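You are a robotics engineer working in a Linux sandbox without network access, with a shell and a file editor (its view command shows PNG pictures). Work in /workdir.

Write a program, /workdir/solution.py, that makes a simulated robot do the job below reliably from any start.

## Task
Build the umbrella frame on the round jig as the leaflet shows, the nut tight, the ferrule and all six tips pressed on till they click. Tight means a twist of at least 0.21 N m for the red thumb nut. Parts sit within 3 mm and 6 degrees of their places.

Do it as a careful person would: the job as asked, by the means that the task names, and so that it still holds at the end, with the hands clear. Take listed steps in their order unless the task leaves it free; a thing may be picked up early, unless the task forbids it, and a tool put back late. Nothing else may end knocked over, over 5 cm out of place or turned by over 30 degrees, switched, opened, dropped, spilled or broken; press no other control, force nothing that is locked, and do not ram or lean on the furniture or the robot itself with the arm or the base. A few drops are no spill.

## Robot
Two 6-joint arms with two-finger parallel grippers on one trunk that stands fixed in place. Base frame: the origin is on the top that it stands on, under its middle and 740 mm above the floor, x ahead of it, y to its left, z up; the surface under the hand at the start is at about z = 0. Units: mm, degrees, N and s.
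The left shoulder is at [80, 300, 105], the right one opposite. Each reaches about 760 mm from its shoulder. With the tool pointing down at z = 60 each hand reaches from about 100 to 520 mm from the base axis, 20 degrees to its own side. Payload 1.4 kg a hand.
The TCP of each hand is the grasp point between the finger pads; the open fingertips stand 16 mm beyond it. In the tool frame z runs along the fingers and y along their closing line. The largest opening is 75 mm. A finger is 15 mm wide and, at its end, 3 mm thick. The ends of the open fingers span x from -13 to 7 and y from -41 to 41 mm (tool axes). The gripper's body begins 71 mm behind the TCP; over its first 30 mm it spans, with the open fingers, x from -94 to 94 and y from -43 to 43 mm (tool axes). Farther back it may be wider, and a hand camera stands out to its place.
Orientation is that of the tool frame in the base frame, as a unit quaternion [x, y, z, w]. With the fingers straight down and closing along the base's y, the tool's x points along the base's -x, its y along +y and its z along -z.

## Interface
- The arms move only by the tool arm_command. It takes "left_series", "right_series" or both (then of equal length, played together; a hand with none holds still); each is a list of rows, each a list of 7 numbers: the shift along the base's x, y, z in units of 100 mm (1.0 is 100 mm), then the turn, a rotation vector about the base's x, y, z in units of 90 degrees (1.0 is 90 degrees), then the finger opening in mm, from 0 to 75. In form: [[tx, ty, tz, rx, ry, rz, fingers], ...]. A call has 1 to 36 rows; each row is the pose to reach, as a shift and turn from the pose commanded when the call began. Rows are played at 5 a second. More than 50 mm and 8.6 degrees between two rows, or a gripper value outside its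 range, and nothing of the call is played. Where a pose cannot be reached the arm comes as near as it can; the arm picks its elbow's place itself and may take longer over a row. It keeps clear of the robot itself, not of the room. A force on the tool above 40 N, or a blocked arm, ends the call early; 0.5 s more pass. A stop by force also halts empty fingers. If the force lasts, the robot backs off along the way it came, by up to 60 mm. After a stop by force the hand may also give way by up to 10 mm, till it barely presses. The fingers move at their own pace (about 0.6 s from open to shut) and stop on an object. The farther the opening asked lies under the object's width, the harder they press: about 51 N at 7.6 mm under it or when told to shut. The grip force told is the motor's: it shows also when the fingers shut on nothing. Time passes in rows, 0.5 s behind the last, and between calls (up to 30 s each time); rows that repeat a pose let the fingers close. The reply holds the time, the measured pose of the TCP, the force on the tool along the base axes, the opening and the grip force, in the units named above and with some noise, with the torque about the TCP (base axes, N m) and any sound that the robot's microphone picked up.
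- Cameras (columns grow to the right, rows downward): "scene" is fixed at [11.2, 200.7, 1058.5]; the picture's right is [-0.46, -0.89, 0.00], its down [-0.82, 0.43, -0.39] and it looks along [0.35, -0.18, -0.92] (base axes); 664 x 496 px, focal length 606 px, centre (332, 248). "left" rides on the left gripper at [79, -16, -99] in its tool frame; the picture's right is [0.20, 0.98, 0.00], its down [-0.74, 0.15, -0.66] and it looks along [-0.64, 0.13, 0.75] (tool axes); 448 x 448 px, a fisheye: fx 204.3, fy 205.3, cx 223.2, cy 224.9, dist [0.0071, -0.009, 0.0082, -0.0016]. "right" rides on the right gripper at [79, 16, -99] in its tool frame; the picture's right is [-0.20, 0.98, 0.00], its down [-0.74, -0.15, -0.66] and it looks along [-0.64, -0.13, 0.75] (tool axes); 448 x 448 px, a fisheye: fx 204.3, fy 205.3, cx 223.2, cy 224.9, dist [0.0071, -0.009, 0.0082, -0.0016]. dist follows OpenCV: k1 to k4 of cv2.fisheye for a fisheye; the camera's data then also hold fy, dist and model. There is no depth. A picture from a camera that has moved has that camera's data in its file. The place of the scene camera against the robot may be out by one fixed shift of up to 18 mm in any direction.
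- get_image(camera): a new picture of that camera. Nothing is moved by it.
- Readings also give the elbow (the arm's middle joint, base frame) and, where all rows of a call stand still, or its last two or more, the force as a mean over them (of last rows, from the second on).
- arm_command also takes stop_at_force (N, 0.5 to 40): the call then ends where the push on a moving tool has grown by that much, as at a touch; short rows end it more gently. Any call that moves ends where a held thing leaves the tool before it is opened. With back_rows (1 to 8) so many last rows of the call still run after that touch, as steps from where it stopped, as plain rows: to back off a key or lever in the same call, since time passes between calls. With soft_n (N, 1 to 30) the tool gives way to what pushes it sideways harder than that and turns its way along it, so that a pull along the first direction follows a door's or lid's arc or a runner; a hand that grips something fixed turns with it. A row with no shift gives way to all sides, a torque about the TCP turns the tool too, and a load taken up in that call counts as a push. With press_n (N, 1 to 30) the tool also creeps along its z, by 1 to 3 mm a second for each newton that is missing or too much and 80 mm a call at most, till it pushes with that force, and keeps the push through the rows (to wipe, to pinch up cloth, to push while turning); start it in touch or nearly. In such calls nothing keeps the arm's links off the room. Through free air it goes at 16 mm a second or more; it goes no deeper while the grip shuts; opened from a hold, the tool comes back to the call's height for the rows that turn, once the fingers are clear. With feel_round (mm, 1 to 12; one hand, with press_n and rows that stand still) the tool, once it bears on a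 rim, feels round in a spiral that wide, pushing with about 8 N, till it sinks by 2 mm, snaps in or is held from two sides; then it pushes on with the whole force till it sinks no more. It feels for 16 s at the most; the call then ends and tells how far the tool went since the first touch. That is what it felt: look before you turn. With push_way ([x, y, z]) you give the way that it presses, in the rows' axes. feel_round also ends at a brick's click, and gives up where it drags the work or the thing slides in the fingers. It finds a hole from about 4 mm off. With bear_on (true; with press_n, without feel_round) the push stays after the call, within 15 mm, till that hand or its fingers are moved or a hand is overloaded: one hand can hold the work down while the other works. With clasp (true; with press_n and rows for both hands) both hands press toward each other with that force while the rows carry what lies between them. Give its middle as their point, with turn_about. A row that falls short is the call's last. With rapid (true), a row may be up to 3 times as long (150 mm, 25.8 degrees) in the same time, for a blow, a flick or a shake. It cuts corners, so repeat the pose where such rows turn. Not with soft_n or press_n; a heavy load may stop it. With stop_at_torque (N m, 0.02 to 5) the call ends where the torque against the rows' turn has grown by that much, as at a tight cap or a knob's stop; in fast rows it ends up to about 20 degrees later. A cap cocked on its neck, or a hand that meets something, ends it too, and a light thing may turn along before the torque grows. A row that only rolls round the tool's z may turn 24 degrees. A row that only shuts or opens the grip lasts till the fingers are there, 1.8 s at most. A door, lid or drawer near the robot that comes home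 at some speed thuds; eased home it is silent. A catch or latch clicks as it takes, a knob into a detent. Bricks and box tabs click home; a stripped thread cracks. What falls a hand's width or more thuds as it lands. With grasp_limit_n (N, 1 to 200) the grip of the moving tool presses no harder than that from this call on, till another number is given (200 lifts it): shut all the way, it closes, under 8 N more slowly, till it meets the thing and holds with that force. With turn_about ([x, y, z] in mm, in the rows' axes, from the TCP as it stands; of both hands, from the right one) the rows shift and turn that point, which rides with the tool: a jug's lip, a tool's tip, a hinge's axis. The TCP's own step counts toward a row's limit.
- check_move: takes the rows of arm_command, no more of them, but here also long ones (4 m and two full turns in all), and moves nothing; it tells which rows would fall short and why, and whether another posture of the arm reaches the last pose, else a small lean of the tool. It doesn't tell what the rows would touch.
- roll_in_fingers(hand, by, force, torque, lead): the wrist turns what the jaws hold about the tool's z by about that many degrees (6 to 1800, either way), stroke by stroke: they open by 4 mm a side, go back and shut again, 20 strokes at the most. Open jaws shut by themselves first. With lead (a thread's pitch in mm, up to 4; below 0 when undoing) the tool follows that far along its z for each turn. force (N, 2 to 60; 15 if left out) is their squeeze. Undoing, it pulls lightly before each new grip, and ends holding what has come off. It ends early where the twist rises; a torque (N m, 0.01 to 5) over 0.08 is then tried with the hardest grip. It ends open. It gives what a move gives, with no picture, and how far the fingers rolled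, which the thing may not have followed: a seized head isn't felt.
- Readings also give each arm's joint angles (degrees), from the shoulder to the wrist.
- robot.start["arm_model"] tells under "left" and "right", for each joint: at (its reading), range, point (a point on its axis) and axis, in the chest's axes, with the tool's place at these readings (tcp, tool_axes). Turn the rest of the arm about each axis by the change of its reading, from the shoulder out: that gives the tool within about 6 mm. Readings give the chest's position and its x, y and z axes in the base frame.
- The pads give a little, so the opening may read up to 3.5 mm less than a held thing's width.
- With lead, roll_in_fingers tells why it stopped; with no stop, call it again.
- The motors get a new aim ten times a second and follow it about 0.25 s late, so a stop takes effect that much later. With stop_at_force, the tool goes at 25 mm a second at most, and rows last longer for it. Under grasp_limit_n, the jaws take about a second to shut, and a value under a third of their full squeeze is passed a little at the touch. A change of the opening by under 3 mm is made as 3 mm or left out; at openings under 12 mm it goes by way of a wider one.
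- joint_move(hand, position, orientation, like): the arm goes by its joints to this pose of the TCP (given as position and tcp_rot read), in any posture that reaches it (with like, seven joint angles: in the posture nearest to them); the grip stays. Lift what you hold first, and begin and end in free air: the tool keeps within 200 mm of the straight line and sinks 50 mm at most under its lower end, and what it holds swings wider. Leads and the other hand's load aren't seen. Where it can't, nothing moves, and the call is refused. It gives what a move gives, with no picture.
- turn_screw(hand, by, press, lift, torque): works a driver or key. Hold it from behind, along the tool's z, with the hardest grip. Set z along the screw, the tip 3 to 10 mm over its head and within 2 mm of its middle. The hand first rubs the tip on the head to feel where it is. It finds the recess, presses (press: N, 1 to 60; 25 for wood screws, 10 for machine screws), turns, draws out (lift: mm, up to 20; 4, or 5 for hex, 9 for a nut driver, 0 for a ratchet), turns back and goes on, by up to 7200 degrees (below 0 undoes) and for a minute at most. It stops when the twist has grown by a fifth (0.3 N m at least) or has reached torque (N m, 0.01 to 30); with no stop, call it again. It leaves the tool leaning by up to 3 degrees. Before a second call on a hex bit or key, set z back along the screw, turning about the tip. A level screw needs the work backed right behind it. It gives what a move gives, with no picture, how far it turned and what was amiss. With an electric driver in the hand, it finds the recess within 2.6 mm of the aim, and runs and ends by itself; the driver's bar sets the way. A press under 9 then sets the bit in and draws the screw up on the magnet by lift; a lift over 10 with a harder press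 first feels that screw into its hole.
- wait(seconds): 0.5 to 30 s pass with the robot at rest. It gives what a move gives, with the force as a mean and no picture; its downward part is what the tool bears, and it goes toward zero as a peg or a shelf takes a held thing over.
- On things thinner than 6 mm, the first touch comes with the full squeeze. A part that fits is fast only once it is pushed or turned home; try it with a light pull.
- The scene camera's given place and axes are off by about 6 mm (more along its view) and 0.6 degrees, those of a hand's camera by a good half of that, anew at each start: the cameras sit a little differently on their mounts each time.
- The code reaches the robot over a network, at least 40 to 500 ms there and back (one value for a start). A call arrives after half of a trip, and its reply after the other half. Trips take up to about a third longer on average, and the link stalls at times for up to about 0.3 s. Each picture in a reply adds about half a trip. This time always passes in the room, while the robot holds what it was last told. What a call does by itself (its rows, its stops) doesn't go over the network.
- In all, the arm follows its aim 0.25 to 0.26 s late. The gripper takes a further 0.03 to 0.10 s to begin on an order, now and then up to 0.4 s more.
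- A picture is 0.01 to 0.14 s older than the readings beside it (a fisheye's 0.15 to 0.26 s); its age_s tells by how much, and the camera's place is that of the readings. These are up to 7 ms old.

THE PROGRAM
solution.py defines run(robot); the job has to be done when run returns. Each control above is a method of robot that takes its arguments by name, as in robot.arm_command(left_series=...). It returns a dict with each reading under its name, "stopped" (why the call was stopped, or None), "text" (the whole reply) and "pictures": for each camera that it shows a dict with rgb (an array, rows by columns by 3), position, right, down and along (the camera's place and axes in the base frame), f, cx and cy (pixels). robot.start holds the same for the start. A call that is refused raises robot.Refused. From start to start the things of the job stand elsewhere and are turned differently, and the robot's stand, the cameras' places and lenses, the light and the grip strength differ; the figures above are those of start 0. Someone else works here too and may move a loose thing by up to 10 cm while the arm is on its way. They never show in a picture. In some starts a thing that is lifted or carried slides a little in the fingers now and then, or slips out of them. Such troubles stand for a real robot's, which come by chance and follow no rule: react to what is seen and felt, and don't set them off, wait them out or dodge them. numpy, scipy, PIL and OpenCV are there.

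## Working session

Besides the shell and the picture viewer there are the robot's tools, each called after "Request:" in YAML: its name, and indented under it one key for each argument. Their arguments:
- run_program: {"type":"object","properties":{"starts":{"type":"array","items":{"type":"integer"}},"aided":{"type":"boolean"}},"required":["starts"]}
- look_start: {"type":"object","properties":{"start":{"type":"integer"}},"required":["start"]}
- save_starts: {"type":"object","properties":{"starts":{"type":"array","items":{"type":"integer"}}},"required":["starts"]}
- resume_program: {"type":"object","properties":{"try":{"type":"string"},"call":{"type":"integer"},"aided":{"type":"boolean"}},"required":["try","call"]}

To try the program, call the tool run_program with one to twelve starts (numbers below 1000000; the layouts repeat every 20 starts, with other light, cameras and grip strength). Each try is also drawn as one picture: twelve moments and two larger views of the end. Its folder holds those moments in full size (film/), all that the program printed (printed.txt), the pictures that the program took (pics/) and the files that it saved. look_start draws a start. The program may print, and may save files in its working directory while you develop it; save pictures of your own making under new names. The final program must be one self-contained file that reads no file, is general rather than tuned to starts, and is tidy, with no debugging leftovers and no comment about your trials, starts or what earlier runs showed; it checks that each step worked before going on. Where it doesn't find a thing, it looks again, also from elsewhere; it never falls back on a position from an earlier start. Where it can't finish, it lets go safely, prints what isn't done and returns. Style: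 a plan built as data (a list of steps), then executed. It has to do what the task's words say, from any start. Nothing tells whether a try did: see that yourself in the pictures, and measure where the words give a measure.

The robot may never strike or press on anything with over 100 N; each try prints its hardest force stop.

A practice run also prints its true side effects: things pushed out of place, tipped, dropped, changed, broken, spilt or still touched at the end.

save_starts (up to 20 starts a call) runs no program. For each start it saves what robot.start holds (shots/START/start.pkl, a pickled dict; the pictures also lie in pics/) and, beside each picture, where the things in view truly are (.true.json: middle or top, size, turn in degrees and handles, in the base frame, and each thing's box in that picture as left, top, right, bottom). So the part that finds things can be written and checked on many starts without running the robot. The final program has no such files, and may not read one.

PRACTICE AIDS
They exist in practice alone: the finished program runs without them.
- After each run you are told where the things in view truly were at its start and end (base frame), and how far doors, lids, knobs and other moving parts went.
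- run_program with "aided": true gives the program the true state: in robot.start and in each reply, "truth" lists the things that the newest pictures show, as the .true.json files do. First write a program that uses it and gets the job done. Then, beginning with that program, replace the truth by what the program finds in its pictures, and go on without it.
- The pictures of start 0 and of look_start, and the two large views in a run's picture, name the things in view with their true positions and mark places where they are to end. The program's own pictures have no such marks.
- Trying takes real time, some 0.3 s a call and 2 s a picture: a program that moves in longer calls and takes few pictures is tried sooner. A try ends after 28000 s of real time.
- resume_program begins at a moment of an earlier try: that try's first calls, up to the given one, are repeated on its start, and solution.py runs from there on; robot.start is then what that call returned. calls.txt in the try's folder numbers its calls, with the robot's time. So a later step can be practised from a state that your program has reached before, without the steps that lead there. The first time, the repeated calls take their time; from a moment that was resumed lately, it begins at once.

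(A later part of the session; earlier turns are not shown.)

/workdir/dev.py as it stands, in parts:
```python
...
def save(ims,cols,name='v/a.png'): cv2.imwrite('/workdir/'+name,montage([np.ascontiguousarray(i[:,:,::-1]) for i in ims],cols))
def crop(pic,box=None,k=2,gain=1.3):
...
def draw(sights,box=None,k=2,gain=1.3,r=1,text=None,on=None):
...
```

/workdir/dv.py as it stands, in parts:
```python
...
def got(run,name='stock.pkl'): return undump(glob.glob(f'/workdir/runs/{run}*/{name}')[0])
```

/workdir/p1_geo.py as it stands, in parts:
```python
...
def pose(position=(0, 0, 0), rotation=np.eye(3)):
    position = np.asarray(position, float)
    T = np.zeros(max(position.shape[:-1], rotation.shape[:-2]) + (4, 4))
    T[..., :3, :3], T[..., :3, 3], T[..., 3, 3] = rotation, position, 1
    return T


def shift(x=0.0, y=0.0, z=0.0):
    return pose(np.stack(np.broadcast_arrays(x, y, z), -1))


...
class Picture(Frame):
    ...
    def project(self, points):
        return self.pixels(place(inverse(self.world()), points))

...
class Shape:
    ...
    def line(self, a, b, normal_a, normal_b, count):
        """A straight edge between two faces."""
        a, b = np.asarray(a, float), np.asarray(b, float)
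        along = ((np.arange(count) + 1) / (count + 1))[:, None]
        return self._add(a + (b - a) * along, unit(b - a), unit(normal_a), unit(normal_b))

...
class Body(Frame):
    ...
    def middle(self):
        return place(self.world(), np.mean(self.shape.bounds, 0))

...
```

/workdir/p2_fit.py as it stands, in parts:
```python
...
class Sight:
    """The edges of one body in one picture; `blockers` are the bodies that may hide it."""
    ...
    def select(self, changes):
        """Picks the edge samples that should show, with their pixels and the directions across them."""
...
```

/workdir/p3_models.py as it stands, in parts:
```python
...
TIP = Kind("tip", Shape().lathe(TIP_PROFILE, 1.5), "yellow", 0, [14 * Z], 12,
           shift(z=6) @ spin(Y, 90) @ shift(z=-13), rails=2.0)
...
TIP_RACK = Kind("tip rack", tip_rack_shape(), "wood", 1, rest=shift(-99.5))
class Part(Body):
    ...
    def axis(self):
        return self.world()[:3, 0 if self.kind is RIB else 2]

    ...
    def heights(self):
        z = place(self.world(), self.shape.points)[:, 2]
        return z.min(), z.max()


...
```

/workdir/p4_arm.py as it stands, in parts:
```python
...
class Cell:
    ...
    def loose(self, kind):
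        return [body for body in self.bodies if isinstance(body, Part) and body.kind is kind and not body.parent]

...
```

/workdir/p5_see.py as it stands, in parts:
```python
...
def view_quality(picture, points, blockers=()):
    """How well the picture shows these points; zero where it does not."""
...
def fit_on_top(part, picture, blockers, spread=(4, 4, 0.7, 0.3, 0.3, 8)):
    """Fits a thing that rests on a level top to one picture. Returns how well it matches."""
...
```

```bash
cd /workdir; cat p5_see.py
```

```text
from p4_arm import *


# ---------------------------------------------------------------- finding things

# Lowest and highest brightness, redness and blueness against the table (logarithms), and the softness of these bounds.
COLOURS = {"black": [(-9, -0.22, 0.03), (-0.7, 0.02, 0.35), (0.3, 0.1, 0.12)],
           "blue": [(-9, -9, 0.4), (9, -0.25, 9), (1, 0.15, 0.2)],
           "cream": [(0.4, -0.12, -0.3), (9, 0.04, -0.06), (0.8, 0.1, 0.15)],
           "green": [(-9, -9, -0.15), (9, -0.25, 0.2), (1, 0.12, 0.1)],
           "red": [(-9, 0.55, -0.3), (9, 9, 0.3), (1, 0.25, 0.2)],
           "white": [(0.25, -0.2, 0.1), (9, 0, 0.3), (0.5, 0.1, 0.1)],
           "wood": [(-1.5, 0.1, -0.45), (0.1, 0.3, -0.13), (0.2, 0.1, 0.12)],
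           "yellow": [(-9, -0.1, -9), (9, 0.35, -0.7), (1, 0.15, 0.3)]}


def grid(low, high, step, height=0.0):
    x, y = np.meshgrid(*(np.arange(a, b, step) for a, b in zip(low, high)), indexing="ij")
    return np.stack([x, y, np.full_like(x, height, float)], -1)


def view_quality(picture, points, blockers=()):
    """How well the picture shows these points; zero where it does not."""
    eye = picture.world()[:3, 3]
    far = length(points - eye)
    steep = (eye[2] - points[..., 2]) / far
    seen = picture.inside(picture.project(points), 4) & (steep > 0.3) & (far < 520)
    for body in [*picture.robot, *blockers]:
        seen[seen] = ~body.hides(eye, points[seen], 2.5)
    return seen * (steep * 200 / np.maximum(far, 150)) ** 2


def tinted(picture, colour):
    """For each pixel, how much it has that colour."""
    if picture.tints is None:
        points = grid((0, -560), (700, 560), 14)
        weights = view_quality(picture, points)
        logs = np.log(picture.rgb.astype(np.float32) + 4)
        tints = np.stack([logs.mean(2), logs[..., 0] - logs[..., 1], logs[..., 2] - logs[..., 1]], -1)
        u, v = picture.project(points[weights > 0]).astype(int).T
        picture.tints = tints - np.median(tints[v, u] if len(u) > 20 else tints.reshape(-1, 3), 0)
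    low, high, soft = np.array(COLOURS[colour], np.float32)
    return np.clip(1 - np.maximum(low - picture.tints, picture.tints - high) / soft, 0, 1).prod(2)


def chart(pictures, colour, low, high, step, height, blockers):
    """A map of a colour on a level plane: the sums over the pictures of its share times weight, and of the weight."""
    points, coarse = grid(low, high, step, height), grid(np.add(low, step), np.add(high, step), 3 * step, height)
    total, weights = np.zeros((2,) + points.shape[:2], np.float32)
    for picture in pictures:
        weight = view_quality(picture, coarse, blockers).repeat(3, 0).repeat(3, 1)[:len(points), :points.shape[1]] ** 2
        pixels = np.zeros(points.shape[:2] + (2,), np.float32)
        pixels[weight > 0] = picture.project(points[weight > 0])
        total += weight * cv2.remap(tinted(picture, colour), pixels[..., 0], pixels[..., 1], cv2.INTER_LINEAR)
        weights += weight
    return total, weights


def footprint(shape, T, bore, step):
    """Masks of a shape from above and of the ground around it."""
    half = int(length(place(T, shape.points)[:, :2]).max() / step + 9 / step) + 2
    cells = grid([-half * step] * 2, [(half + 0.5) * step] * 2, step, -50)
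    gaps = np.full(cells.shape[:2], np.inf)
    for points in shape.corners:
        edges = ConvexHull(place(T, points)[:, :2]).equations
        gaps = np.minimum(gaps, (cells[..., :2] @ edges[:, :2].T + edges[:, 2]).max(2))
    hole = length(cells[..., :2]) < bore
    return ((gaps < 0) & ~hole).astype(np.float32), ((gaps > 1.5) & (gaps < 8) | hole).astype(np.float32)


def suspects(kind, rest, pictures, low, high, floor, blockers, yaws=None):
    """Poses at which the colours suggest a thing of this kind, each with its score, the likeliest first."""
    extent = place(rest, kind.shape.points)
    size = np.ptp(extent, axis=0)
    step = 4.0 if size[:2].min() > 55 else 2.0
    height = floor + size[2] * (0.95 if kind.bore else 0.6 if step < 4 else 0.4)
    area = np.subtract(low, size[0] / 2 + 10), np.add(high, size[0] / 2 + 10)
    total, weights = chart(pictures, kind.colour, *area, step, height, blockers)
    upright = abs(rest[2, 2]) > 0.9
    if upright and not kind.fold:
        yaws = [0]
    else:
        yaws = np.arange(*(yaws or (0, 360 / kind.fold if upright else 360)), min(20, 600 / size[0]))
    scores = []
    for yaw in yaws:
        means = [cv2.filter2D(total, -1, mask, borderType=cv2.BORDER_CONSTANT)
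                 / (cv2.filter2D(weights, -1, mask, borderType=cv2.BORDER_CONSTANT) + 0.004 * mask.sum())
                 for mask in footprint(kind.shape, spin(Z, yaw) @ rest, kind.bore, step)]
        scores.append(means[0] - means[1])
    best, score, places = np.argmax(scores, 0), np.max(scores, 0), grid(*area, step, floor)
    likely = (score > 0.15) & ((places[..., :2] >= low) & (places[..., :2] <= high)).all(2)
    best, score, places = best[likely], score[likely], places[likely]
    for body in blockers:
        probes = place(inverse(body.world()), places + 3 * Z)
        score[body.shape.distance(probes, np.zeros(len(probes)), 10) < 1.5] = 0
    while score.any():
        i = score.argmax()
        yield score[i], pose(places[i]) @ spin(Z, yaws[best[i]]) @ rest
        along = abs((places - places[i]) @ spin(Z, yaws[best[i]])[:3, :2])
        score[(along < size[:2] * 0.7 + 4).all(1)] = 0


def fit_on_top(part, picture, blockers, spread=(4, 4, 0.7, 0.3, 0.3, 8)):
    """Fits a thing that rests on a level top to one picture. Returns how well it matches."""
    stance = Frame(pose(part.middle()))
    part.hang(stance)
    sight = Sight(picture, part, [*picture.robot, *blockers])
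    fit([sight], {stance: spread}, (6, 4, 2, 2))
    part.hang(None)
    return sight.match


def best_views(pictures, point, blockers, count):
    quality = np.array([view_quality(picture, point[None], blockers)[0] for picture in pictures])
    return [pictures[i] for i in np.argsort(-quality)[:count] if quality[i] > 0.3 * quality.max()]


def confirm(kind, T, pictures, blockers, either_way=True):
    """The part near pose T that suits the best views, and how well it does."""
    tries = [(0, Part(kind, T))]
    middle = tries[0][1].middle()
    views = best_views(pictures, middle, blockers, 3)
    for turn in (0, 180)[:2 if either_way and not tries[0][1].upright() else 1] if views else ():
        parts = [Part(kind, pose(middle) @ spin(Z, turn) @ pose(-middle) @ T) for _ in views]
        matches = [fit_on_top(part, view, blockers) for part, view in zip(parts, views)]
        tries.append((np.mean(sorted(matches)[-2:]), parts[int(np.argmax(matches * 0.9 ** np.arange(len(views))))]))
    return max(tries, key=lambda entry: entry[0])


def candidates(kind, pictures, blockers, low=(10, -540), high=(700, 540), floor=0.0, yaws=None, count=4):
    """Parts of that kind in the pictures, each with its match, the likeliest first."""
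    found = [(score, *confirm(kind, T, pictures, blockers, yaws is None)) for score, T in
             itertools.islice(suspects(kind, kind.rest, pictures, low, high, floor, blockers, yaws), count)]
    return [entry[1:] for entry in sorted(found, key=lambda entry: -entry[0] * entry[1] ** 2)]


def find_leaflet(jig, pictures):
    tries, shape = [], leaflet_shape()
    for x, y in itertools.product((155, 175, 195), range(-140, 141, 35)):
        leaflet = Body(shape, shift(*jig.pose[:2, 3] + [x, y]))
        sights = [Sight(picture, leaflet, [picture.parent, jig]) for picture in pictures]
        fit(sights, {leaflet: (10, 25, 0.01, 0.01, 0.01, 2)}, (12, 7, 4))
        tries.append((np.mean([sight.match for sight in sights]), leaflet))
    return max(tries, key=lambda entry: entry[0])


def find_jig(picture, shape, yaws):
    """The jig as one picture shows it, with the share of its edges that were found."""
    total, weights = chart([picture], "green", (100, -400), (600, 300), 4.0, 9, ())
    radius = length(grid((-136, -136), (137, 137), 4.0))
    score = cv2.filter2D((total / (weights + 1e-9) - 0.4) * (weights > 0), -1,
                         (radius < 118) * 1.0 - (radius > 118) * (radius < 135), borderType=cv2.BORDER_CONSTANT)
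    centre = grid((100, -400), (600, 300), 4.0)[np.unravel_index(score.argmax(), score.shape)]
    tries = []
    for yaw in yaws:
        jig = Body(shape, pose(centre) @ spin(Z, yaw))
        sight = Sight(picture, jig, [picture.parent])
        fit([sight], {jig: pose_spread(12, 3)}, (15, 11, 8, 5, 3, 2))
        tries.append((sight.match, jig))
    return max(tries, key=lambda entry: entry[0])


def viewpoints(arm, target, distance, elevation=75.0, turn=None, lean=0.0):
    """Joint angles that show the target from about that distance and elevation, the best first.
    `turn` is the camera's heading against the arm's, and `lean` tilts the hand sideways."""
    turns, tilts, above, scale = (a.ravel() for a in np.meshgrid(
        np.arange(-110, 111, 10.0), np.arange(-30, 61, 7.5), (8, 18, 28, 38), (0.8, 0.9, 1, 1.15, 1.3, 1.5)))
    tools = spin(Z, heading(target - arm.shoulder) + turns) @ spin(Y, -tilts) @ spin(X, lean) @ spin(Y, 180)
    rays = (tools @ arm.mount @ spin(X, above))[:, :3, 2]
    tools[:, :3, 3] = target - rays * (distance * scale)[:, None] - (tools @ arm.mount)[:, :3, 3]
    q = arm.backward(tools)
    cost = (((np.degrees(np.arcsin(-rays[:, 2])) - elevation) / 15) ** 2 + ((scale - 1) / 0.2) ** 2
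            + ((above - 25) / 15) ** 2 + (length(q - arm.goal) / 120 if turn is None else ((turns - turn) / 15) ** 2))
    order = np.flatnonzero(arm.slack(q) > 5)
    return q[order[np.argsort(cost[order])]]


def side_views(arm, target):
    """Joint angles of any kind that show the target from aside, the nearest views first."""
    turns, tilts, leans, around, off, far = np.random.default_rng(0).uniform(
        (-120, -20, -45, 0, 0, 130), (120, 80, 45, 360, 1, 330), (24000, 6)).T
    tools = spin(Z, heading(target - arm.shoulder) + turns) @ spin(Y, -tilts) @ spin(X, leans) @ spin(Y, 180)
    sight_lines = (arm.mount @ spin(Z, around) @ spin(X, 52 * np.sqrt(off)))[:, :3, 2:3]
    rays = (tools[:, :3, :3] @ sight_lines)[..., 0]
    tools[:, :3, 3] = target - rays * far[:, None] - (tools @ arm.mount)[:, :3, 3]
    q = arm.backward(tools)
    past_fingers = angle_between(sight_lines[..., 0], -arm.mount[:3, 3] * [1, 1, 0.3]) > 45
    order = np.flatnonzero((arm.slack(q) > 5) & (abs(rays[:, 2] + 0.65) < 0.27) & past_fingers)
    return q[order[np.argsort(far[order])]]


def clear_ones(cell, arm, postures, gap=18):
    for batch in np.array_split(postures, len(postures) // 60 + 1)[:50] if len(postures) else ():
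        yield from batch[cell.clearance(arm, batch, arm.opening) > gap]


# ---------------------------------------------------------------- calibration

MOUNT_SPREAD = pose_spread(0.4, 0.25)


def find_mount(arm, pictures):
    """Where the camera sits on the hand, from the outlines of the open fingers."""
    tries = []
    for start in [(0, 0, 0), (0, 5, 0), (0, -5, 0), (4, 0, 3), (-4, 0, -3)]:
        mount, fingers = Frame(shift(*start) @ arm.mount), Body(finger_outlines(75), np.eye(4))
        sights = [Sight(picture.copy(np.eye(4), mount), fingers) for picture in pictures]
        fit(sights, {mount: pose_spread(4, 0.3)}, (10, 6, 3, 2))
        tries.append((np.mean([sight.match for sight in sights]), mount.pose))
    match, mount = max(tries, key=lambda entry: entry[0])
    if match < 0.6:
        raise Setback(f"the {arm.name} camera does not show the fingers")
    return mount


def calibrate(cell, jig, samples):
    """Fits the trunk's lean, the arms' errors and the jig's place to the samples,
    each a picture with the jig's pose in its camera's frame."""
    data = []
    for arm in cell.arms:
        own = [picture for picture in samples if picture.arm is arm]
        if own:
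            q = np.array([picture.joints for picture in own])
            data.append((arm, q, error_terms(arm.side, q), inverse(np.array([samples[picture] for picture in own]))))

    def unpack(x):
        return (jig.pose @ shift(x[0], x[1]) @ spin(Z, x[2]), trunk_pose(TRUNK_GUESS + x[3:5] * TRUNK_SPREAD),
                [(ERROR_GUESS + y[6:] * ERROR_SPREAD, entry[0].seen_mount @ nudge(y[:6] * MOUNT_SPREAD))
                 for y, entry in zip(x[5:].reshape(len(data), -1), data)])

    def residuals(x):
        jig_pose, trunk, arms = unpack(x)
        misses = [motion(inverse(jig_pose @ cameras) @ trunk @ forward(arm.side, q + terms @ errors) @ mount)
                  for (errors, mount), (arm, q, terms, cameras) in zip(arms, data)]
        return np.r_[(np.concatenate(misses) / pose_spread(0.5, 0.12)).ravel(), x[3:] * 0.7]

    start = np.zeros(5 + len(data) * (6 + len(ERROR_GUESS)))
    rough = least_squares(residuals, start, max_nfev=10).x
    result = least_squares(residuals, rough, loss="soft_l1", f_scale=2, max_nfev=20)
    jig.pose, cell.trunk, arms = unpack(result.x)
    for (errors, mount), (arm, *_) in zip(arms, data):
        arm.goal = arm.goal + error_terms(arm.side, arm.goal) @ (errors - arm.errors)
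        arm.errors, arm.mount = errors, mount
    for arm in cell.arms:
        arm.sense()
    for picture in cell.pictures:
        arm = picture.arm
        picture.pose, picture.parent.pose = arm.mount, arm.forward(arm.true_joints(picture.joints))
        picture.tints = None
    return result


def rise(arm):
    """Lifts the hand straight off the things around it, tilting it as far as the arm needs."""
    start = arm.aim()
    for tilt in range(10, 50, 2):
        top = shift(z=200 - start[2, 3]) @ start @ spin(Y, -tilt)
        if arm.slack(arm.backward(top)) > 8:
            return arm.glide(top, mm=20)
    raise Setback(f"the {arm.name} arm cannot rise")


def park(arm):
    """Takes the arm out of the way; the other one goes first if it bars the way."""
    if abs(arm.goal - PARKED).max() > 3:
        try:
            arm.travel(PARKED)
        except Setback:
            arm.cell.other(arm).travel(PARKED)
            arm.travel(PARKED)


def look_at(cell, arm, target, distance, **how):
    """A picture of the target, or None if the arm has no view of it."""
    q = next(clear_ones(cell, arm, viewpoints(arm, np.asarray(target, float), distance, **how)), None)
    if q is not None:
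        arm.travel(q)
        cell.pictures.append(arm.picture())
        return cell.pictures[-1]


JIG_VIEWS = [(0, 55, 0, 330), (-60, 55, 0, 290), (-25, 45, 20, 300), (25, 70, -20, 290), (65, 55, 0, 290), (0, 40, 0, 300)]
TABLE_VIEWS = [(130, 100), (250, 380), (480, 380), (560, 230), (300, 170)]


def survey(cell):
    unknown = Shape().solid(corners((-20, 800), (-800, 800), (0, 45))).solid(corners((180, 520), (-280, 200), (0, 125)))
    unknown.solid(corners((320, 520), (170, 520), (0, 155)))
    unknown.solid(np.r_[corners((460, 800), (-400, 300), (0,)), corners((590, 800), (-400, 300), (320,))])
    unknown = Body(unknown, np.eye(4))
    for arm in cell.arms:
        if arm.aim()[2, 3] < 180:
            rise(arm)
    cell.unseen = [unknown]
    for arm in cell.arms:
        park(arm)
    jig, samples = Body(jig_shape(), shift(350, -40)), {}
    for arm in cell.right, cell.left:
        for turn, elevation, lean, distance in JIG_VIEWS:
            picture = look_at(cell, arm, jig.pose[:3, 3] + 30 * Z, distance, elevation=elevation, turn=turn, lean=lean)
            if picture:
                yaws = heading(jig.pose[:, 0]) + np.array([-4, 0, 4]) if samples else np.arange(0, 60, 5)
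                match, seen = find_jig(picture, jig.shape, yaws)
                if not samples:
                    jig.pose = shift(*seen.pose[:2, 3]) @ spin(Z, heading(seen.pose[:, 0]))
                if match > 0.8:
                    samples[picture] = inverse(picture.world()) @ seen.pose
                    calibrate(cell, jig, samples)
        arm.seen_mount = find_mount(arm, [picture for picture in cell.pictures if picture.arm is arm])
        calibrate(cell, jig, samples)
        for x, y in TABLE_VIEWS:
            look_at(cell, arm, (x, -arm.side * y, 0), 280)
        park(arm)
    return jig, samples


def refine_calibration(cell, jig, samples):
    for picture in cell.pictures:
        seen = Body(jig.shape, jig.pose)
        sight = Sight(picture, seen, [picture.parent])
        if sight.select({}) > 300 and picture.inside(picture.project(jig.pose[:3, 3]), 70):
            fit([sight], {seen: pose_spread(5, 1)}, (6, 4, 2, 2))
            if sight.match > 0.8:
                samples[picture] = inverse(picture.world()) @ seen.pose
    return calibrate(cell, jig, samples)


# ---------------------------------------------------------------- taking stock

SURE = 0.78
SEARCH_SPOTS = [(x, s * y, 0) for y in (130, 400) for x in (200, 400, 580) for s in (1, -1)]


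def look(cell, target, distance, **how):
    """A picture of the target, as a list, by the arm that has the better view of it."""
    target = np.asarray(target, float)
    for arm in sorted(cell.arms, key=lambda arm: abs(length(arm.shoulder - target) - 330)):
        park(cell.other(arm))
        picture = look_at(cell, arm, target, distance, **how)
        if picture:
            return [picture]
    return []


def search(cell, kind, pictures, spots=SEARCH_SPOTS, sure=SURE, **where):
    """Adds a thing of that kind to the known bodies. If the pictures do not show one, the arms look at the spots."""
    for spot in [None, *spots]:
        pictures = pictures if spot is None else look(cell, spot, 270)
        for match, part in candidates(kind, pictures, cell.bodies, **where)[:2]:
            if 0.45 < match < sure:
                closer = look(cell, part.middle(), 140 + part.radius)
                match, part = confirm(kind, part.pose, closer, cell.bodies, "yaws" not in where)
            if match >= sure:
                cell.bodies.append(part)
                return part
    raise Setback(f"the {kind.name} was not found")


STOCK = {SHAFT: 1, RIB: 6, TIP: 6, WASHER: 1, NUT: 1, CROWN: 1, SPACER: 1, COVER: 1, RUNNER: 1, FERRULE: 1}
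RACKS = [(RIB_RACK, (-90, 90), RIB, 16, -90), (TIP_RACK, (-180, 0), TIP, 10, 90)]


def missing(cell, kind):
    things = [*cell.bodies, *(arm.load for arm in cell.arms)]
    return STOCK.get(kind, 1) - sum(isinstance(thing, Part) and thing.kind is kind for thing in things)


def take_stock(cell, pictures, spots=()):
    """Finds the racks and the parts whose places are not known, looking first at the spots if need be."""
    spots = [*spots, *SEARCH_SPOTS]
    for rack_kind, yaws, kind, floor, turn in RACKS:
        if missing(cell, rack_kind):
            search(cell, rack_kind, pictures, spots, sure=0.65, yaws=yaws, count=2)
        rack = cell.loose(rack_kind)[0]
        box, yaw = place(rack.pose, rack.shape.points)[:, :2], heading(rack.pose[:, 0]) + turn
        for closer in False, True:
            if missing(cell, kind):
                views = look(cell, rack.middle(), 220) if closer else pictures
                found = candidates(kind, views, cell.bodies, box.min(0), box.max(0), floor, (yaw - 4, yaw + 9), 7)
                cell.bodies += [part for match, part in found[:missing(cell, kind)] if match > 0.5]
    if missing(cell, SHAFT):
        cell.bodies.append(Part(SHAFT, rack.pose @ shift(z=10)))
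    for kind in STOCK:
        for _ in range(missing(cell, kind)):
            search(cell, kind, pictures, spots)


def look_again(cell, spot):
    """Looks over the table around a spot, forgets what is no longer in its place and finds it again."""
    pictures = [picture for turn in (-40, 40) for picture in look(cell, spot, 260, turn=turn)]
    for part in [body for body in cell.bodies if isinstance(body, Part) and not body.parent]:
        others = [body for body in cell.bodies if body is not part]
        if length(part.middle() - spot) < 60 + part.radius and confirm(part.kind, part.pose, pictures, others, False)[0] < 0.45:
            cell.bodies.remove(part)
    take_stock(cell, pictures, [spot + (x, y, 0) for x, y in ((-70, 0), (0, 70), (0, -70), (70, 0))])
```

```bash
cd /workdir; cat dv.py; cat > q38.py <<'E'
from dv import *
for name in ['tip1.pkl','fail603.pkl','tip2.pkl','tip4.pkl','tip5.pkl','fail843.pkl']:
    cell=got('049_start77',name)['cell']
    print(name)
    for b in cell.bodies:
        if isinstance(b,Part) and not b.parent: print('  ',b.kind.name,b.middle().round(1),b.axis().round(2),np.round(b.heights(),1))
        elif not isinstance(b,Part): print('  body',b.pose[:3,3].round(1))
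E
timeout 200 python3 q38.py
```

```text
"""loads all modules and the dev tail into one namespace"""
import os,re,sys,glob
os.environ['OMP_NUM_THREADS']='1'
from dev import save,crop,draw,rms,truth,plot,Fake
for _f in sorted(glob.glob('/workdir/p[0-9]_*.py'))+['/workdir/tdev.py']:
    exec(compile(re.sub(r'(?m)^from p\d\w* import \*$','',open(_f).read()),_f,'exec'),globals())
cv2.setNumThreads(1)
def got(run,name='stock.pkl'): return undump(glob.glob(f'/workdir/runs/{run}*/{name}')[0])
tip1.pkl
  body [ 350.4 -104.1   -1.7]
  body [ 519.6 -140.1    0. ]
   rib rack [ 341.6 -377.9    7.4] [-0.  0.  1.] [-1.1 15.9]
   tip rack [446.9 194.8  14.2] [-0. -0.  1.] [ 0.2 28.2]
   tip [445.   86.7  16. ] [ 1.   -0.06 -0.  ] [10.2 21.8]
   tip [447. 120.  16.] [ 1.   -0.08 -0.  ] [10.2 21.8]
   tip [447.4 153.3  16. ] [ 1.   -0.06 -0.  ] [10.2 21.8]
   tip [448.2 186.9  16. ] [ 1.   -0.01 -0.  ] [10.2 21.8]
   tip [447.8 216.2  15.9] [ 1.   -0.05 -0.  ] [10.1 21.7]
fail603.pkl
  body [ 350.4 -102.7    0. ]
  body [ 519.6 -140.1    0. ]
   rib rack [ 341.6 -377.9    7.4] [-0.  0.  1.] [-1.1 15.9]
   tip rack [446.9 194.8  14.2] [-0. -0.  1.] [ 0.2 28.2]
   tip [445.3  86.6  15.9] [ 1.   -0.06 -0.  ] [10.1 21.7]
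   tip [447. 120.  16.] [ 1.   -0.08 -0.  ] [10.2 21.8]
   tip [447.4 153.3  16. ] [ 1.   -0.06 -0.  ] [10.2 21.8]
   tip [448.2 186.9  16. ] [ 1.   -0.01 -0.  ] [10.2 21.8]
   tip [447.8 216.2  15.9] [ 1.   -0.05 -0.  ] [10.1 21.7]
tip2.pkl
  body [ 351.7 -103.4   -1.5]
  body [ 519.6 -140.1    0. ]
   rib rack [ 341.6 -377.9    7.4] [-0.  0.  1.] [-1.1 15.9]
   tip [447.4 153.3  16. ] [ 1.   -0.06 -0.  ] [10.2 21.8]
   tip [448.2 186.9  16. ] [ 1.   -0.01 -0.  ] [10.2 21.8]
   tip rack [484.  -40.8  14. ] [-0.  0.  1.] [ 0. 28.]
   tip [437.6 118.6   6. ] [ 0.99 -0.14  0.  ] [ 0.2 11.8]
   tip [427.7  85.8   6. ] [ 0.99 -0.14  0.  ] [ 0.2 11.8]
tip4.pkl
  body [ 350.5 -104.3    1.1]
  body [ 519.6 -140.1    0. ]
   rib rack [ 341.6 -377.9    7.4] [-0.  0.  1.] [-1.1 15.9]
   tip [439.8 119.9   6.3] [ 0.99 -0.14  0.  ] [ 0.5 12.1]
   tip rack [441.2 195.5  14.2] [ 0. -0.  1.] [-0.2 28.5]
   tip [445.7 118.8  15.8] [ 1.    0.03 -0.  ] [10.  21.6]
tip5.pkl
  body [ 349.5 -104.9    1.5]
  body [ 519.6 -140.1    0. ]
   rib rack [ 341.6 -377.9    7.4] [-0.  0.  1.] [-1.1 15.9]
   tip [439.8 119.9   6.3] [ 0.99 -0.14  0.  ] [ 0.5 12.1]
   tip rack [441.2 195.5  14.2] [ 0. -0.  1.] [-0.2 28.5]
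fail843.pkl
  body [ 350.4 -102.7    0. ]
  body [ 519.6 -140.1    0. ]
   rib rack [ 341.6 -377.9    7.4] [-0.  0.  1.] [-1.1 15.9]
   tip [439.8 119.9   6.3] [ 0.99 -0.14  0.  ] [ 0.5 12.1]
   tip rack [441.2 195.5  14.2] [ 0. -0.  1.] [-0.2 28.5]
```

```bash
cd /workdir; ls runs/049_start77/film runs/049_start77/pics | head -30; cat v2.py; python3 - <<'E'
from dv import *
P=got('049_start77','pics.pkl')
print([(p.call,p.arm.name) for p in P if p.call>595 and (p.call<650 or 678<p.call<745 or p.call>825)])
E
```

```text
runs/049_start77/film:
00_0s.png
01_54s.png
02_107s.png
03_186s.png
04_290s.png
05_412s.png
06_636s.png
07_830s.png
08_1032s.png
09_1271s.png
10_1487s.png
11_1743s.png

runs/049_start77/pics:
000_left.json
000_left.png
000_right.json
000_right.png
000_scene.json
000_scene.png
007_right.json
007_right.png
010_right.json
010_right.png
012_right.json
012_right.png
015_right.json
015_right.png
017_right.json
from dv import *
P={p.call:p for p in got(sys.argv[1],'pics.pkl')}; ims=[]; top=[]
for a in sys.argv[2:]:
    p=P[int(a)]; B=[Body(s,T) for s,T in getattr(p,'scene',[])]
    S=[Sight(p,b,[*p.robot,*B]) for b in B[:getattr(p,'n',0)]]
    c=p.project(place(B[0].pose,eval(os.environ.get('AT','(0,0,0)')))); h=float(os.environ.get('H',30)); g=float(os.environ.get('G',1.8)); k=float(os.environ.get('W',300))/2/h
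    top.append(draw(S,(c[0]-h,c[1]-h,c[0]+h,c[1]+h),k,g,text=a,r=0)); ims.append(draw(S,(c[0]-h,c[1]-h,c[0]+h,c[1]+h),k,g,text=a,r=1.3))
save(top+ims,len(ims))
[(599, 'left'), (603, 'right'), (606, 'left'), (608, 'left'), (610, 'left'), (612, 'left'), (614, 'left'), (616, 'left'), (618, 'left'), (620, 'left'), (623, 'right'), (626, 'left'), (629, 'right'), (632, 'left'), (635, 'right'), (637, 'right'), (640, 'left'), (642, 'left'), (644, 'left'), (681, 'left'), (694, 'left'), (701, 'right'), (713, 'right'), (714, 'left'), (716, 'right'), (717, 'left'), (723, 'right'), (724, 'left'), (733, 'right'), (737, 'left'), (739, 'left'), (741, 'left'), (743, 'left'), (826, 'right'), (829, 'right'), (831, 'right'), (833, 'right'), (835, 'right'), (837, 'right'), (839, 'right'), (841, 'right'), (843, 'right')]
```

```bash
cd /workdir; rm -f v/a.png; python3 - <<'E'
from PIL import Image,ImageDraw
import glob
fs=['runs/049_start77/pics/%03d_%s.png'%a for a in [(603,'right'),(606,'left'),(608,'left'),(737,'left'),(739,'left'),(741,'left'),(829,'right'),(831,'right')]]
W=Image.new('RGB',(448*4,448*2))
for i,f in enumerate(fs):
    im=Image.open(f).convert('RGB'); ImageDraw.Draw(im).text((5,5),f.split('/')[-1],fill=(255,255,0)); W.paste(im,(448*(i%4),448*(i//4)))
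W.save('v/a.png')
E
```

```text
Traceback (most recent call last):
  File "<stdin>", line 6, in <module>
FileNotFoundError: [Errno 2] No such file or directory: 'runs/049_start77/pics/603_right.png'
```

View /workdir/v/a.png

```text
The path /workdir/v/a.png does not exist. Please provide a valid path.
```

```bash
cd /workdir; rm -f v/a.png; cat > q39.py <<'E'
from dv import *
from PIL import Image,ImageDraw
P={p.call:p for p in got(sys.argv[1],'pics.pkl')}
cs=[int(a) for a in sys.argv[2:]]; n=min(4,len(cs))
W=Image.new('RGB',(448*n,448*((len(cs)+n-1)//n)))
for i,c in enumerate(cs):
    im=Image.fromarray(P[c].rgb); ImageDraw.Draw(im).text((5,5),str(c),fill=(255,255,0)); W.paste(im,(448*(i%n),448*(i//n)))
W.save('v/a.png')
E
python3 q39.py 049_start77 603 606 608 737 739 741 829 831
```

```text
(no output)
```

View /workdir/v/a.png

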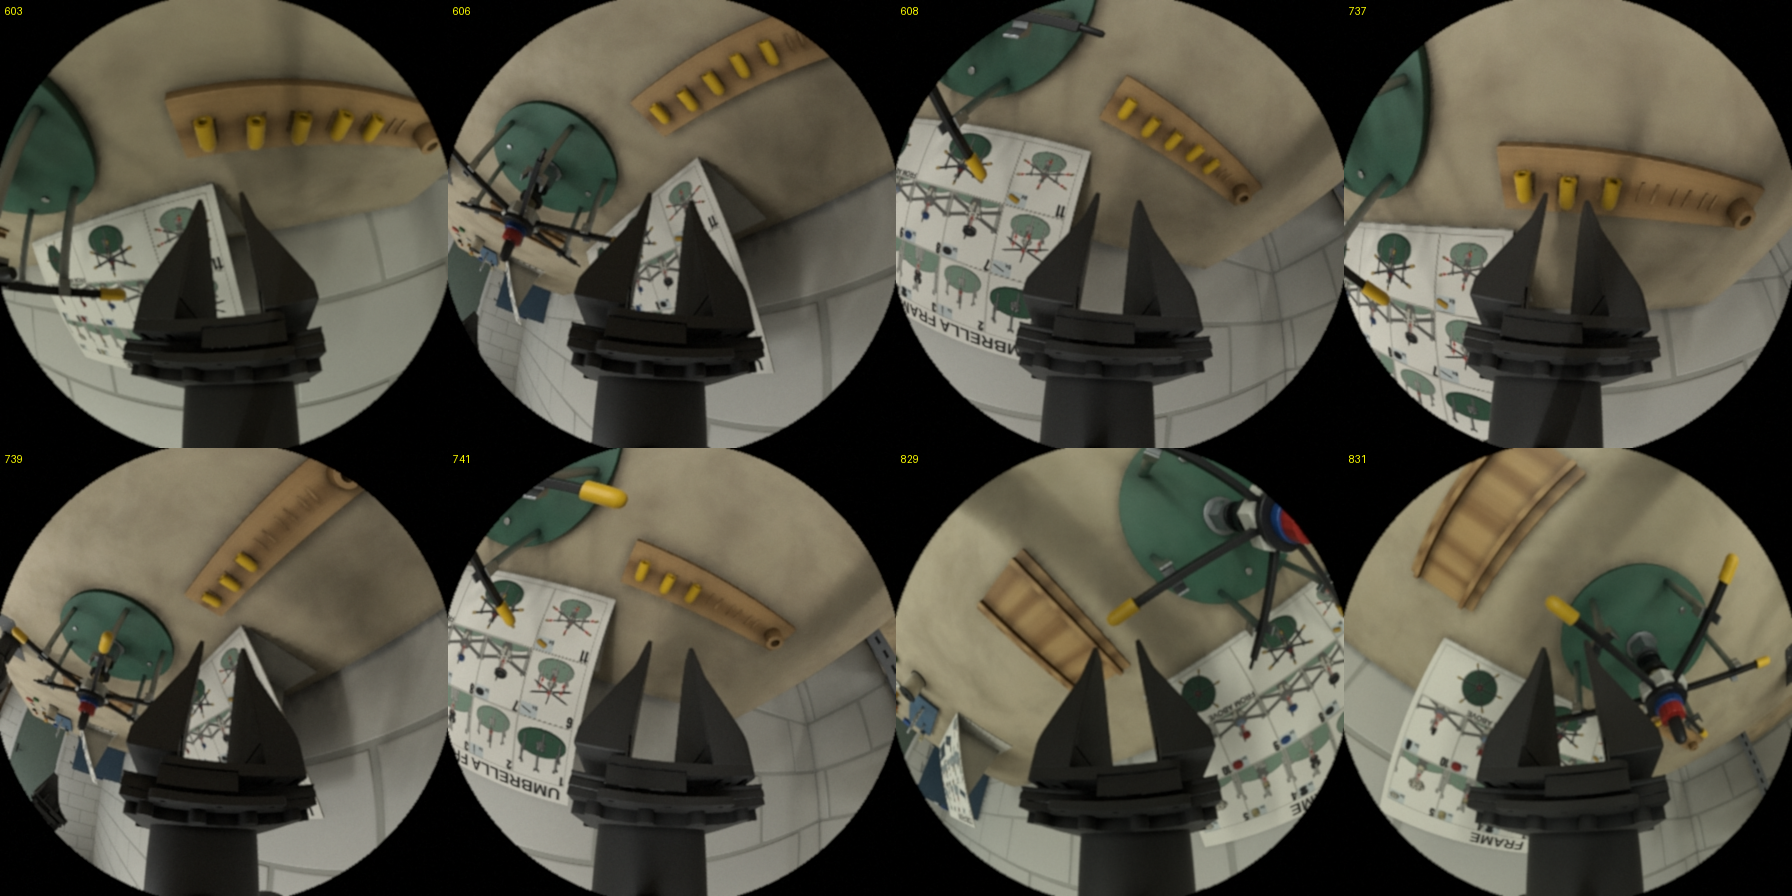

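```bash
cd /workdir; rm -f v/a.png; cat > q40.py <<'E'
from dv import *
P={p.call:p for p in got('049_start77','pics.pkl')}
cell=got('049_start77','tip1.pkl')['cell']
tips=cell.loose(TIP); rack=cell.loose(TIP_RACK)[0]
ims=[]
for c in 603,606,608:
    p=P[c]
    S=[Sight(p,b,[*p.robot,*cell.bodies]) for b in tips+[rack]]
    for s in S: s.select({})
    m=p.project(tips[0].middle() if c==603 else rack.middle()); h=60 if c==603 else 120
    ims.append(draw(S,(m[0]-h,m[1]-h,m[0]+h,m[1]+h),250/h,1.2,text=str(c),r=1.3))
    for b in tips+[rack]:
        t=Part(b.kind,b.pose); others=[o for o in cell.bodies if o is not b]
        print(c,b.kind.name,'%.2f'%fit_on_top(t,p,others),(t.middle()-b.middle()).round(1),view_quality(p,b.middle()[None],others).round(2))
save(ims,3)
p=P[603]; b=tips[0]; others=[o for o in cell.bodies if o is not b]
for dx in (-6,0,6):
  for dy in (-6,0,6):
    t=Part(b.kind,shift(dx,dy)@b.pose); print(dx,dy,'%.2f'%fit_on_top(t,p,others,(3,3,1,.3,.3,3)),(t.middle()-b.middle()).round(1))
E
timeout 300 python3 q40.py; sed -n 1,130p p2_fit.py
```

```text
603 tip 0.26 [ 0.3 -0.1 -0. ] [0.72]
603 tip 0.52 [-1.7 -0.3 -0.2] [0.72]
603 tip 0.56 [-0.2 -1.3 -0.2] [0.63]
603 tip 0.35 [-2.3 -0.4 -0.1] [0.46]
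603 tip 0.67 [-0.9  0.4 -0. ] [0.33]
603 tip rack 0.40 [-2.3  2.  -0.4] [0.]
606 tip 0.14 [ 4.5 -0.7  0. ] [0.55]
606 tip 0.37 [-2.1 -0.7 -0. ] [0.65]
606 tip 0.39 [ 2.2 -1.3  0. ] [0.72]
606 tip 0.51 [-2.9 -2.3 -0.1] [0.73]
606 tip 0.81 [-0.7  1.1 -0.1] [0.69]
606 tip rack 0.18 [-1.   0.8 -0. ] [0.]
608 tip 0.16 [ 3.1 -1.2  0. ] [0.56]
608 tip 0.50 [-2.9 -2.  -0.1] [0.5]
608 tip 0.44 [-0.  -2.7 -0.1] [0.42]
608 tip 0.52 [-4.6 -1.6 -0.1] [0.33]
608 tip 0.56 [-2.4  0.8 -0.1] [0.27]
608 tip rack 0.79 [-5.5 -0.4 -0. ] [0.]
-6 -6 0.22 [-7.1 -2.9 -0.2]
-6 0 0.43 [-6.   0.2 -0.2]
-6 6 0.18 [-9.7  6.  -0.5]
0 -6 0.21 [-0.1 -4.2 -0.1]
0 0 0.26 [ 0.2 -0.1 -0. ]
0 6 0.30 [1.5 7.8 0.1]
6 -6 0.20 [ 5.2 -4.1 -0.2]
6 0 0.15 [ 5.4 -0.5 -0.1]
6 6 0.27 [ 2.7  7.5 -0.4]
from p1_geo import *


# ---------------------------------------------------------------- fitting shapes to pictures

class Sight:
    """The edges of one body in one picture; `blockers` are the bodies that may hide it."""

    STEP, GAMMA = 0.5, 1.8

    def __init__(self, picture, body, blockers=(), weight=1.0):
        self.picture, self.body, self.weight = picture, body, weight
        eye = picture.world()[:3, 3]
        line = body.middle() - eye
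        self.blockers = []
        for blocker in blockers:
            off = blocker.middle() - eye
            share = np.clip(off @ line / (line @ line), 0, 1)
            if blocker is not body and length(off - share * line) < blocker.radius + body.radius + 5:
                self.blockers.append(blocker)
        self.frames = set(picture.chain()) ^ set(body.chain())

    def locate(self, changes):
        return inverse(self.picture.world(changes)) @ self.body.world(changes)

    def select(self, changes):
        """Picks the edge samples that should show, with their pixels and the directions across them."""
        T, picture, shape = self.locate(changes), self.picture, self.body.shape
        eye = inverse(T)[:3, 3]
        points, tangents, outward, shows = shape.samples(eye)
        index = np.flatnonzero(shows & picture.inside(picture.pixels(place(T, points))))
        index = index[~shape.hides(eye, points[index])]
        for blocker in self.blockers:
            to_blocker = inverse(blocker.world(changes)) @ self.body.world(changes)
            index = index[~blocker.shape.hides(place(to_blocker, eye), place(to_blocker, points[index]), 0.6)]
        self.index, self.points = index, points[index]
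        self.pixels = picture.pixels(place(T, self.points))
        run = picture.pixels(place(T, self.points + 0.1 * tangents[index])) - self.pixels
        away = picture.pixels(place(T, self.points + 0.1 * outward[index])) - self.pixels
        self.normals = unit(run[:, ::-1] * [1, -1])
        self.normals[(away * self.normals).sum(1) < 0] *= -1
        self.on_outline = outward[index].any(1)
        return len(index)

    def search(self, changes, reach):
        """Finds the three likeliest edges across each sample, within `reach` pixels."""
        if not self.select(changes):
            self.found = self.strength = np.zeros((0, 3))
            return
        steps = np.arange(-reach - 1.5, reach + 1.6, self.STEP)
        line = self.pixels[:, None] + steps[:, None] * self.normals[:, None]
        beside = self.normals[:, None, ::-1] * [1, -1]
        strips = self.picture.read(np.concatenate([line - beside, line, line + beside]), cv2.INTER_CUBIC)
        profile = np.maximum(strips.reshape(3, *line.shape[:2], 3).mean(0), 0)
        light = profile ** self.GAMMA
        slope = (light[:, 4:] + light[:, 3:-1] - light[:, 1:-3] - light[:, :-4]) / 3
        level = profile[:, 3:-3].mean(2)
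        slope = np.sqrt((slope ** 2).sum(2) + 3 * ((slope - slope.mean(2, keepdims=True)) ** 2).sum(2))
        before, here, after = slope[:, :-2], slope[:, 1:-1], slope[:, 2:]
        strength = np.where((here >= before) & (here > after), here, 0)
        strength /= self.GAMMA * (level + 3) ** (self.GAMMA - 1) * (level + 40)
        offset = steps[3:-3] + self.STEP * 0.5 * (before - after) / np.minimum(before - 2 * here + after, -1e-6)
        best = np.argsort(-strength, 1)[:, :3]
        self.found = np.take_along_axis(offset, best, 1)
        strength = np.take_along_axis(strength, best, 1)
        self.strength = np.clip((strength - 0.035) / 0.1, 0, 1) * np.sqrt(strength / (strength[:, :1] + 1e-9))

    def offsets(self, changes):
        moved = self.picture.pixels(place(self.locate(changes), self.points)) - self.pixels
        return (moved * self.normals).sum(1)

    def information(self):
        """How sharply the edges that should show pin the body down, along its own axes."""
        self.select({})
        slopes = np.array([self.offsets({self.body: pose(0.1 * axis)}) for axis in (X, Y, Z)]) / 0.1
        return slopes @ slopes.T

    def misses(self, offsets, scale):
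        """Distance of each sample from its likeliest edge, and the trust in that edge."""
        miss = offsets[:, None] - self.found
        trust = self.strength / (1 + (miss / scale) ** 2) ** 2
        best = trust.argmax(1)[:, None]
        self.miss = np.take_along_axis(miss, best, 1)[:, 0]
        self.trust = np.take_along_axis(trust, best, 1)[:, 0]
        return self.miss, self.trust * self.weight

    @property
    def match(self):
        """The share of the expected edges that were found in place; the outline counts most."""
        weights = np.where(self.on_outline, 1.0, 0.3)
        return float(weights[self.trust > 0.12].sum() / max(weights.sum(), 8))


def fit(sights, free, reaches=(6, 3, 2), noise=1.0):
    """Moves the frames in `free`, each known within six spreads or a covariance, till the sights'
    edges lie on those of the pictures. Returns the frames' new covariances."""
    frames = list(free)
    blocks = [slice(6 * i, 6 * i + 6) for i in range(len(frames))]
    prior = np.zeros((6 * len(frames),) * 2)
    for frame, block in zip(frames, blocks):
        spread = np.asarray(free[frame], float)
        prior[block, block] = np.linalg.inv(spread) if spread.ndim == 2 else np.diag(np.maximum(spread, 1e-3) ** -2)
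    x = np.zeros(len(prior))
    changes = {frame: np.eye(4) for frame in frames}
    for reach in reaches:
        slopes, x0 = [], x
        for sight in sights:
            sight.search(changes, reach)
            slopes.append(np.zeros((len(sight.points), len(x))))
            for frame, block in zip(frames, blocks):
                for k in range(6) if frame in sight.frames else ():
                    changed = {**changes, frame: nudge(x[block] + 0.01 * np.eye(6)[k])}
                    slopes[-1][:, block.start + k] = sight.offsets(changed) / 0.01
        for scale in np.geomspace(reach * 0.7, max(reach * 0.25, 0.7), 5):
            hessian, gradient = prior, prior @ x
            for sight, slope in zip(sights, slopes):
                miss, trust = sight.misses(slope @ (x - x0), scale)
                weighted = slope.T * trust / max(noise, scale) ** 2
                hessian, gradient = hessian + weighted @ slope, gradient + weighted @ miss
            x = x - np.linalg.solve(hessian, gradient)
        changes = {frame: nudge(x[block]) for frame, block in zip(frames, blocks)}
    for sight in sights:
        sight.misses(sight.offsets(changes), 0.8)
    for frame in frames:
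        frame.pose = frame.pose @ changes[frame]
    covariance = np.linalg.inv(hessian)
    return {frame: covariance[block, block] for frame, block in zip(frames, blocks)}
```

View /workdir/v/a.png

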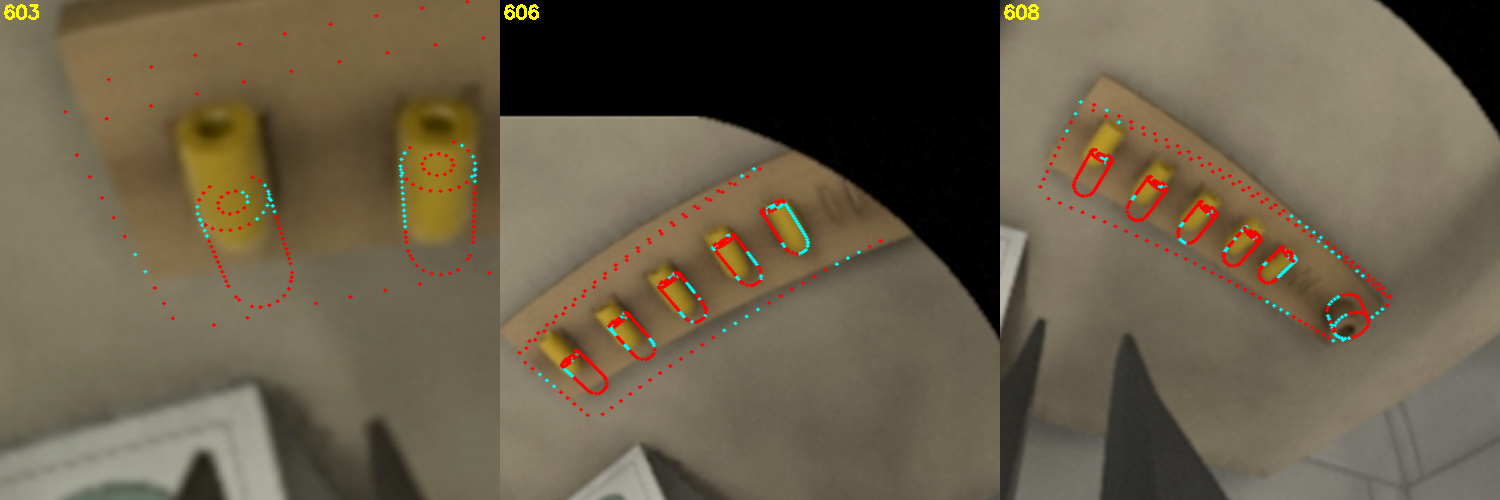

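```bash
cd /workdir; rm -f v/a.png; python3 - <<'E'
from PIL import Image,ImageDraw
import glob
fs=sorted(glob.glob('runs/049_start77/film/*.png'))
print(Image.open(fs[0]).size)
w,h=Image.open(fs[0]).size; s=w/664
W=Image.new('RGB',(400*4,300*3))
for i,f in enumerate(fs):
    im=Image.open(f).convert('RGB').crop([int(a*s) for a in (40,190,240,340)]).resize((400,300),Image.LANCZOS); d=ImageDraw.Draw(im); d.text((5,5),f.split('/')[-1],fill=(255,255,0))
    for x in range(0,400,50): d.line([(x,0),(x,300)],fill=(0,255,255),width=1) if x in (100,300) else None
    d.line([(0,80),(400,80)],fill=(0,255,255))
    W.paste(im,(400*(i%4),300*(i//4)))
W.save('v/a.png')
E
grep -n "^take\|set down\|^DONE\|top" runs/049_start77/say.txt | head -70
```

```text
(640, 400)
1:DONE look round 52 101.5
2:take shaft left 54 match 0.69 [-1.1 -1.4 -0.2 -0.   0.1 -0.4]
12:DONE shaft 76 155.9
13:take runner right 79 match 0.88 [-2.6  2.4 -1.1 -0.1  0.   0. ]
23:DONE runner 104 222.6
24:take spacer right 106 match 0.73 [-2.8 -0.5 -0.8 -0.  -0.  -0. ]
34:DONE spacer 134 284.7
35:take crown left 137 match 0.94 [-0.6 -0.5 -1.3  0.1  0.1 -0.2]
45:DONE crown 163 337.1
46:take nut left 165 match 0.75 [-0.7 -1.6 -0.   0.   0.   0. ]
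48:  set down [ 0.4 -0.9 -0.2 -0.2  0.2  0.2] [-1.6, 0.2, 2.2]
49:DONE room for the ribs 176 370.0
50:take rib right 179 match 0.95 [-0.6 -1.3  0.1 -0.  -0.   0.3]
61:DONE rib 1 203 425.4
62:take rib right 205 match 0.95 [ 0.4 -1.3  0.5 -0.   0.  -0.2]
72:DONE rib 2 230 485.4
73:take rib right 232 match 0.96 [-1.3 -1.5  0.2  0.  -0.   0.1]
83:DONE rib 3 256 537.3
84:take rib right 258 match 0.95 [-0.5 -1.9 -0.4  0.  -0.  -0.3]
94:DONE rib 4 283 591.8
95:take rib right 285 match 0.89 [ 0.4  0.1  0.4 -0.   0.  -0.7]
107:DONE rib 5 307 635.6
108:take rib right 309 match 0.98 [ 1.6 -1.   0.1 -0.  -0.  -0.3]
118:DONE rib 6 329 672.8
119:take cover right 331 match 0.92 [-1.7 -0.5 -1.1 -0.1  0.  -0. ]
129:DONE cover 354 725.1
130:take washer right 356 match 0.96 [-1.4  0.4 -0.9  0.  -0.  -0. ]
140:DONE washer 381 778.9
141:take nut right 383 match 0.99 [ 0.8 -4.1 -0.2  0.   0.   0. ]
154:DONE nut 408 826.3
171:  stroke 490 gap -0.23 [0.02, -0.03, 0.17] [3.9, 1.4, 2.1] stopped in row 12  []
172:  stroke 495 gap -0.18 [-0.08, 0.09, 0.09] [-1.2, -0.4, -2.2] stopped in row 4 ( []
180:DONE nut tight 506 1070.2
181:take ferrule left 509 match 0.84 [-0.1 -2.7 -2.8 -0.2 -0.  -0. ]
193:DONE ferrule 537 1123.6
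206:DONE ferrule home 557 1154.1
207:take tip left 560 match 0.63 [ 0.  -0.2 -0.9  1.   0.   0. ]
208:  top -0.4 [1.6, 0.1, 3.7]
224:DONE tip 1 600 1236.8
225:take tip right 603 match 0.26 [ 0.  -0.1  0.3 -0.   0.   0. ]
227:take tip left 644 match 0.79 [ 0.6  0.7 -0.5  2.   0.   0. ]
228:  top 0.1 [0.5, 0.6, 3.0]
242:DONE tip 2 679 1402.3
243:take tip left 681 match 0.58 [ 0.3 -2.3 -1.8 -0.5 -0.   0. ]
244:  top 0.0 [-1.2, 0.0, 2.3]
247:  set down [ 1.1  0.  -0.2 -0.   0.1  0.1] [-0.1, -0.5, 1.2]
248:take tip right 701 match 0.75 [ 0.3 -0.3 -4.4 -0.  -0.   0. ]
249:  top 1.5 [1.6, 1.3, 3.3]
263:DONE tip 3 734 1512.9
264:take tip left 737 match 0.32 [-0.3  1.6  1.9  0.  -0.  -0. ]
266:take tip left 743 match 0.97 [ 1.1 -0.2 -2.1 -3.3  0.  -0. ]
267:  top 0.6 [-0.3, 0.7, 2.7]
281:DONE tip 4 776 1599.2
282:take tip left 778 match 0.82 [ 0.5  0.9  1.4 -0.2  0.  -0. ]
283:  top 0.5 [-0.2, -1.2, 2.7]
285:  set down [-0.2 -0.2  0.7  0.3 -0.2  0.2] [-0.9, -0.5, 3.2]
286:take tip right 797 match 0.94 [0.  0.8 1.  1.  0.  0. ]
287:  top 1.7 [0.0, -1.2, 2.9]
301:DONE tip 5 827 1706.5
```

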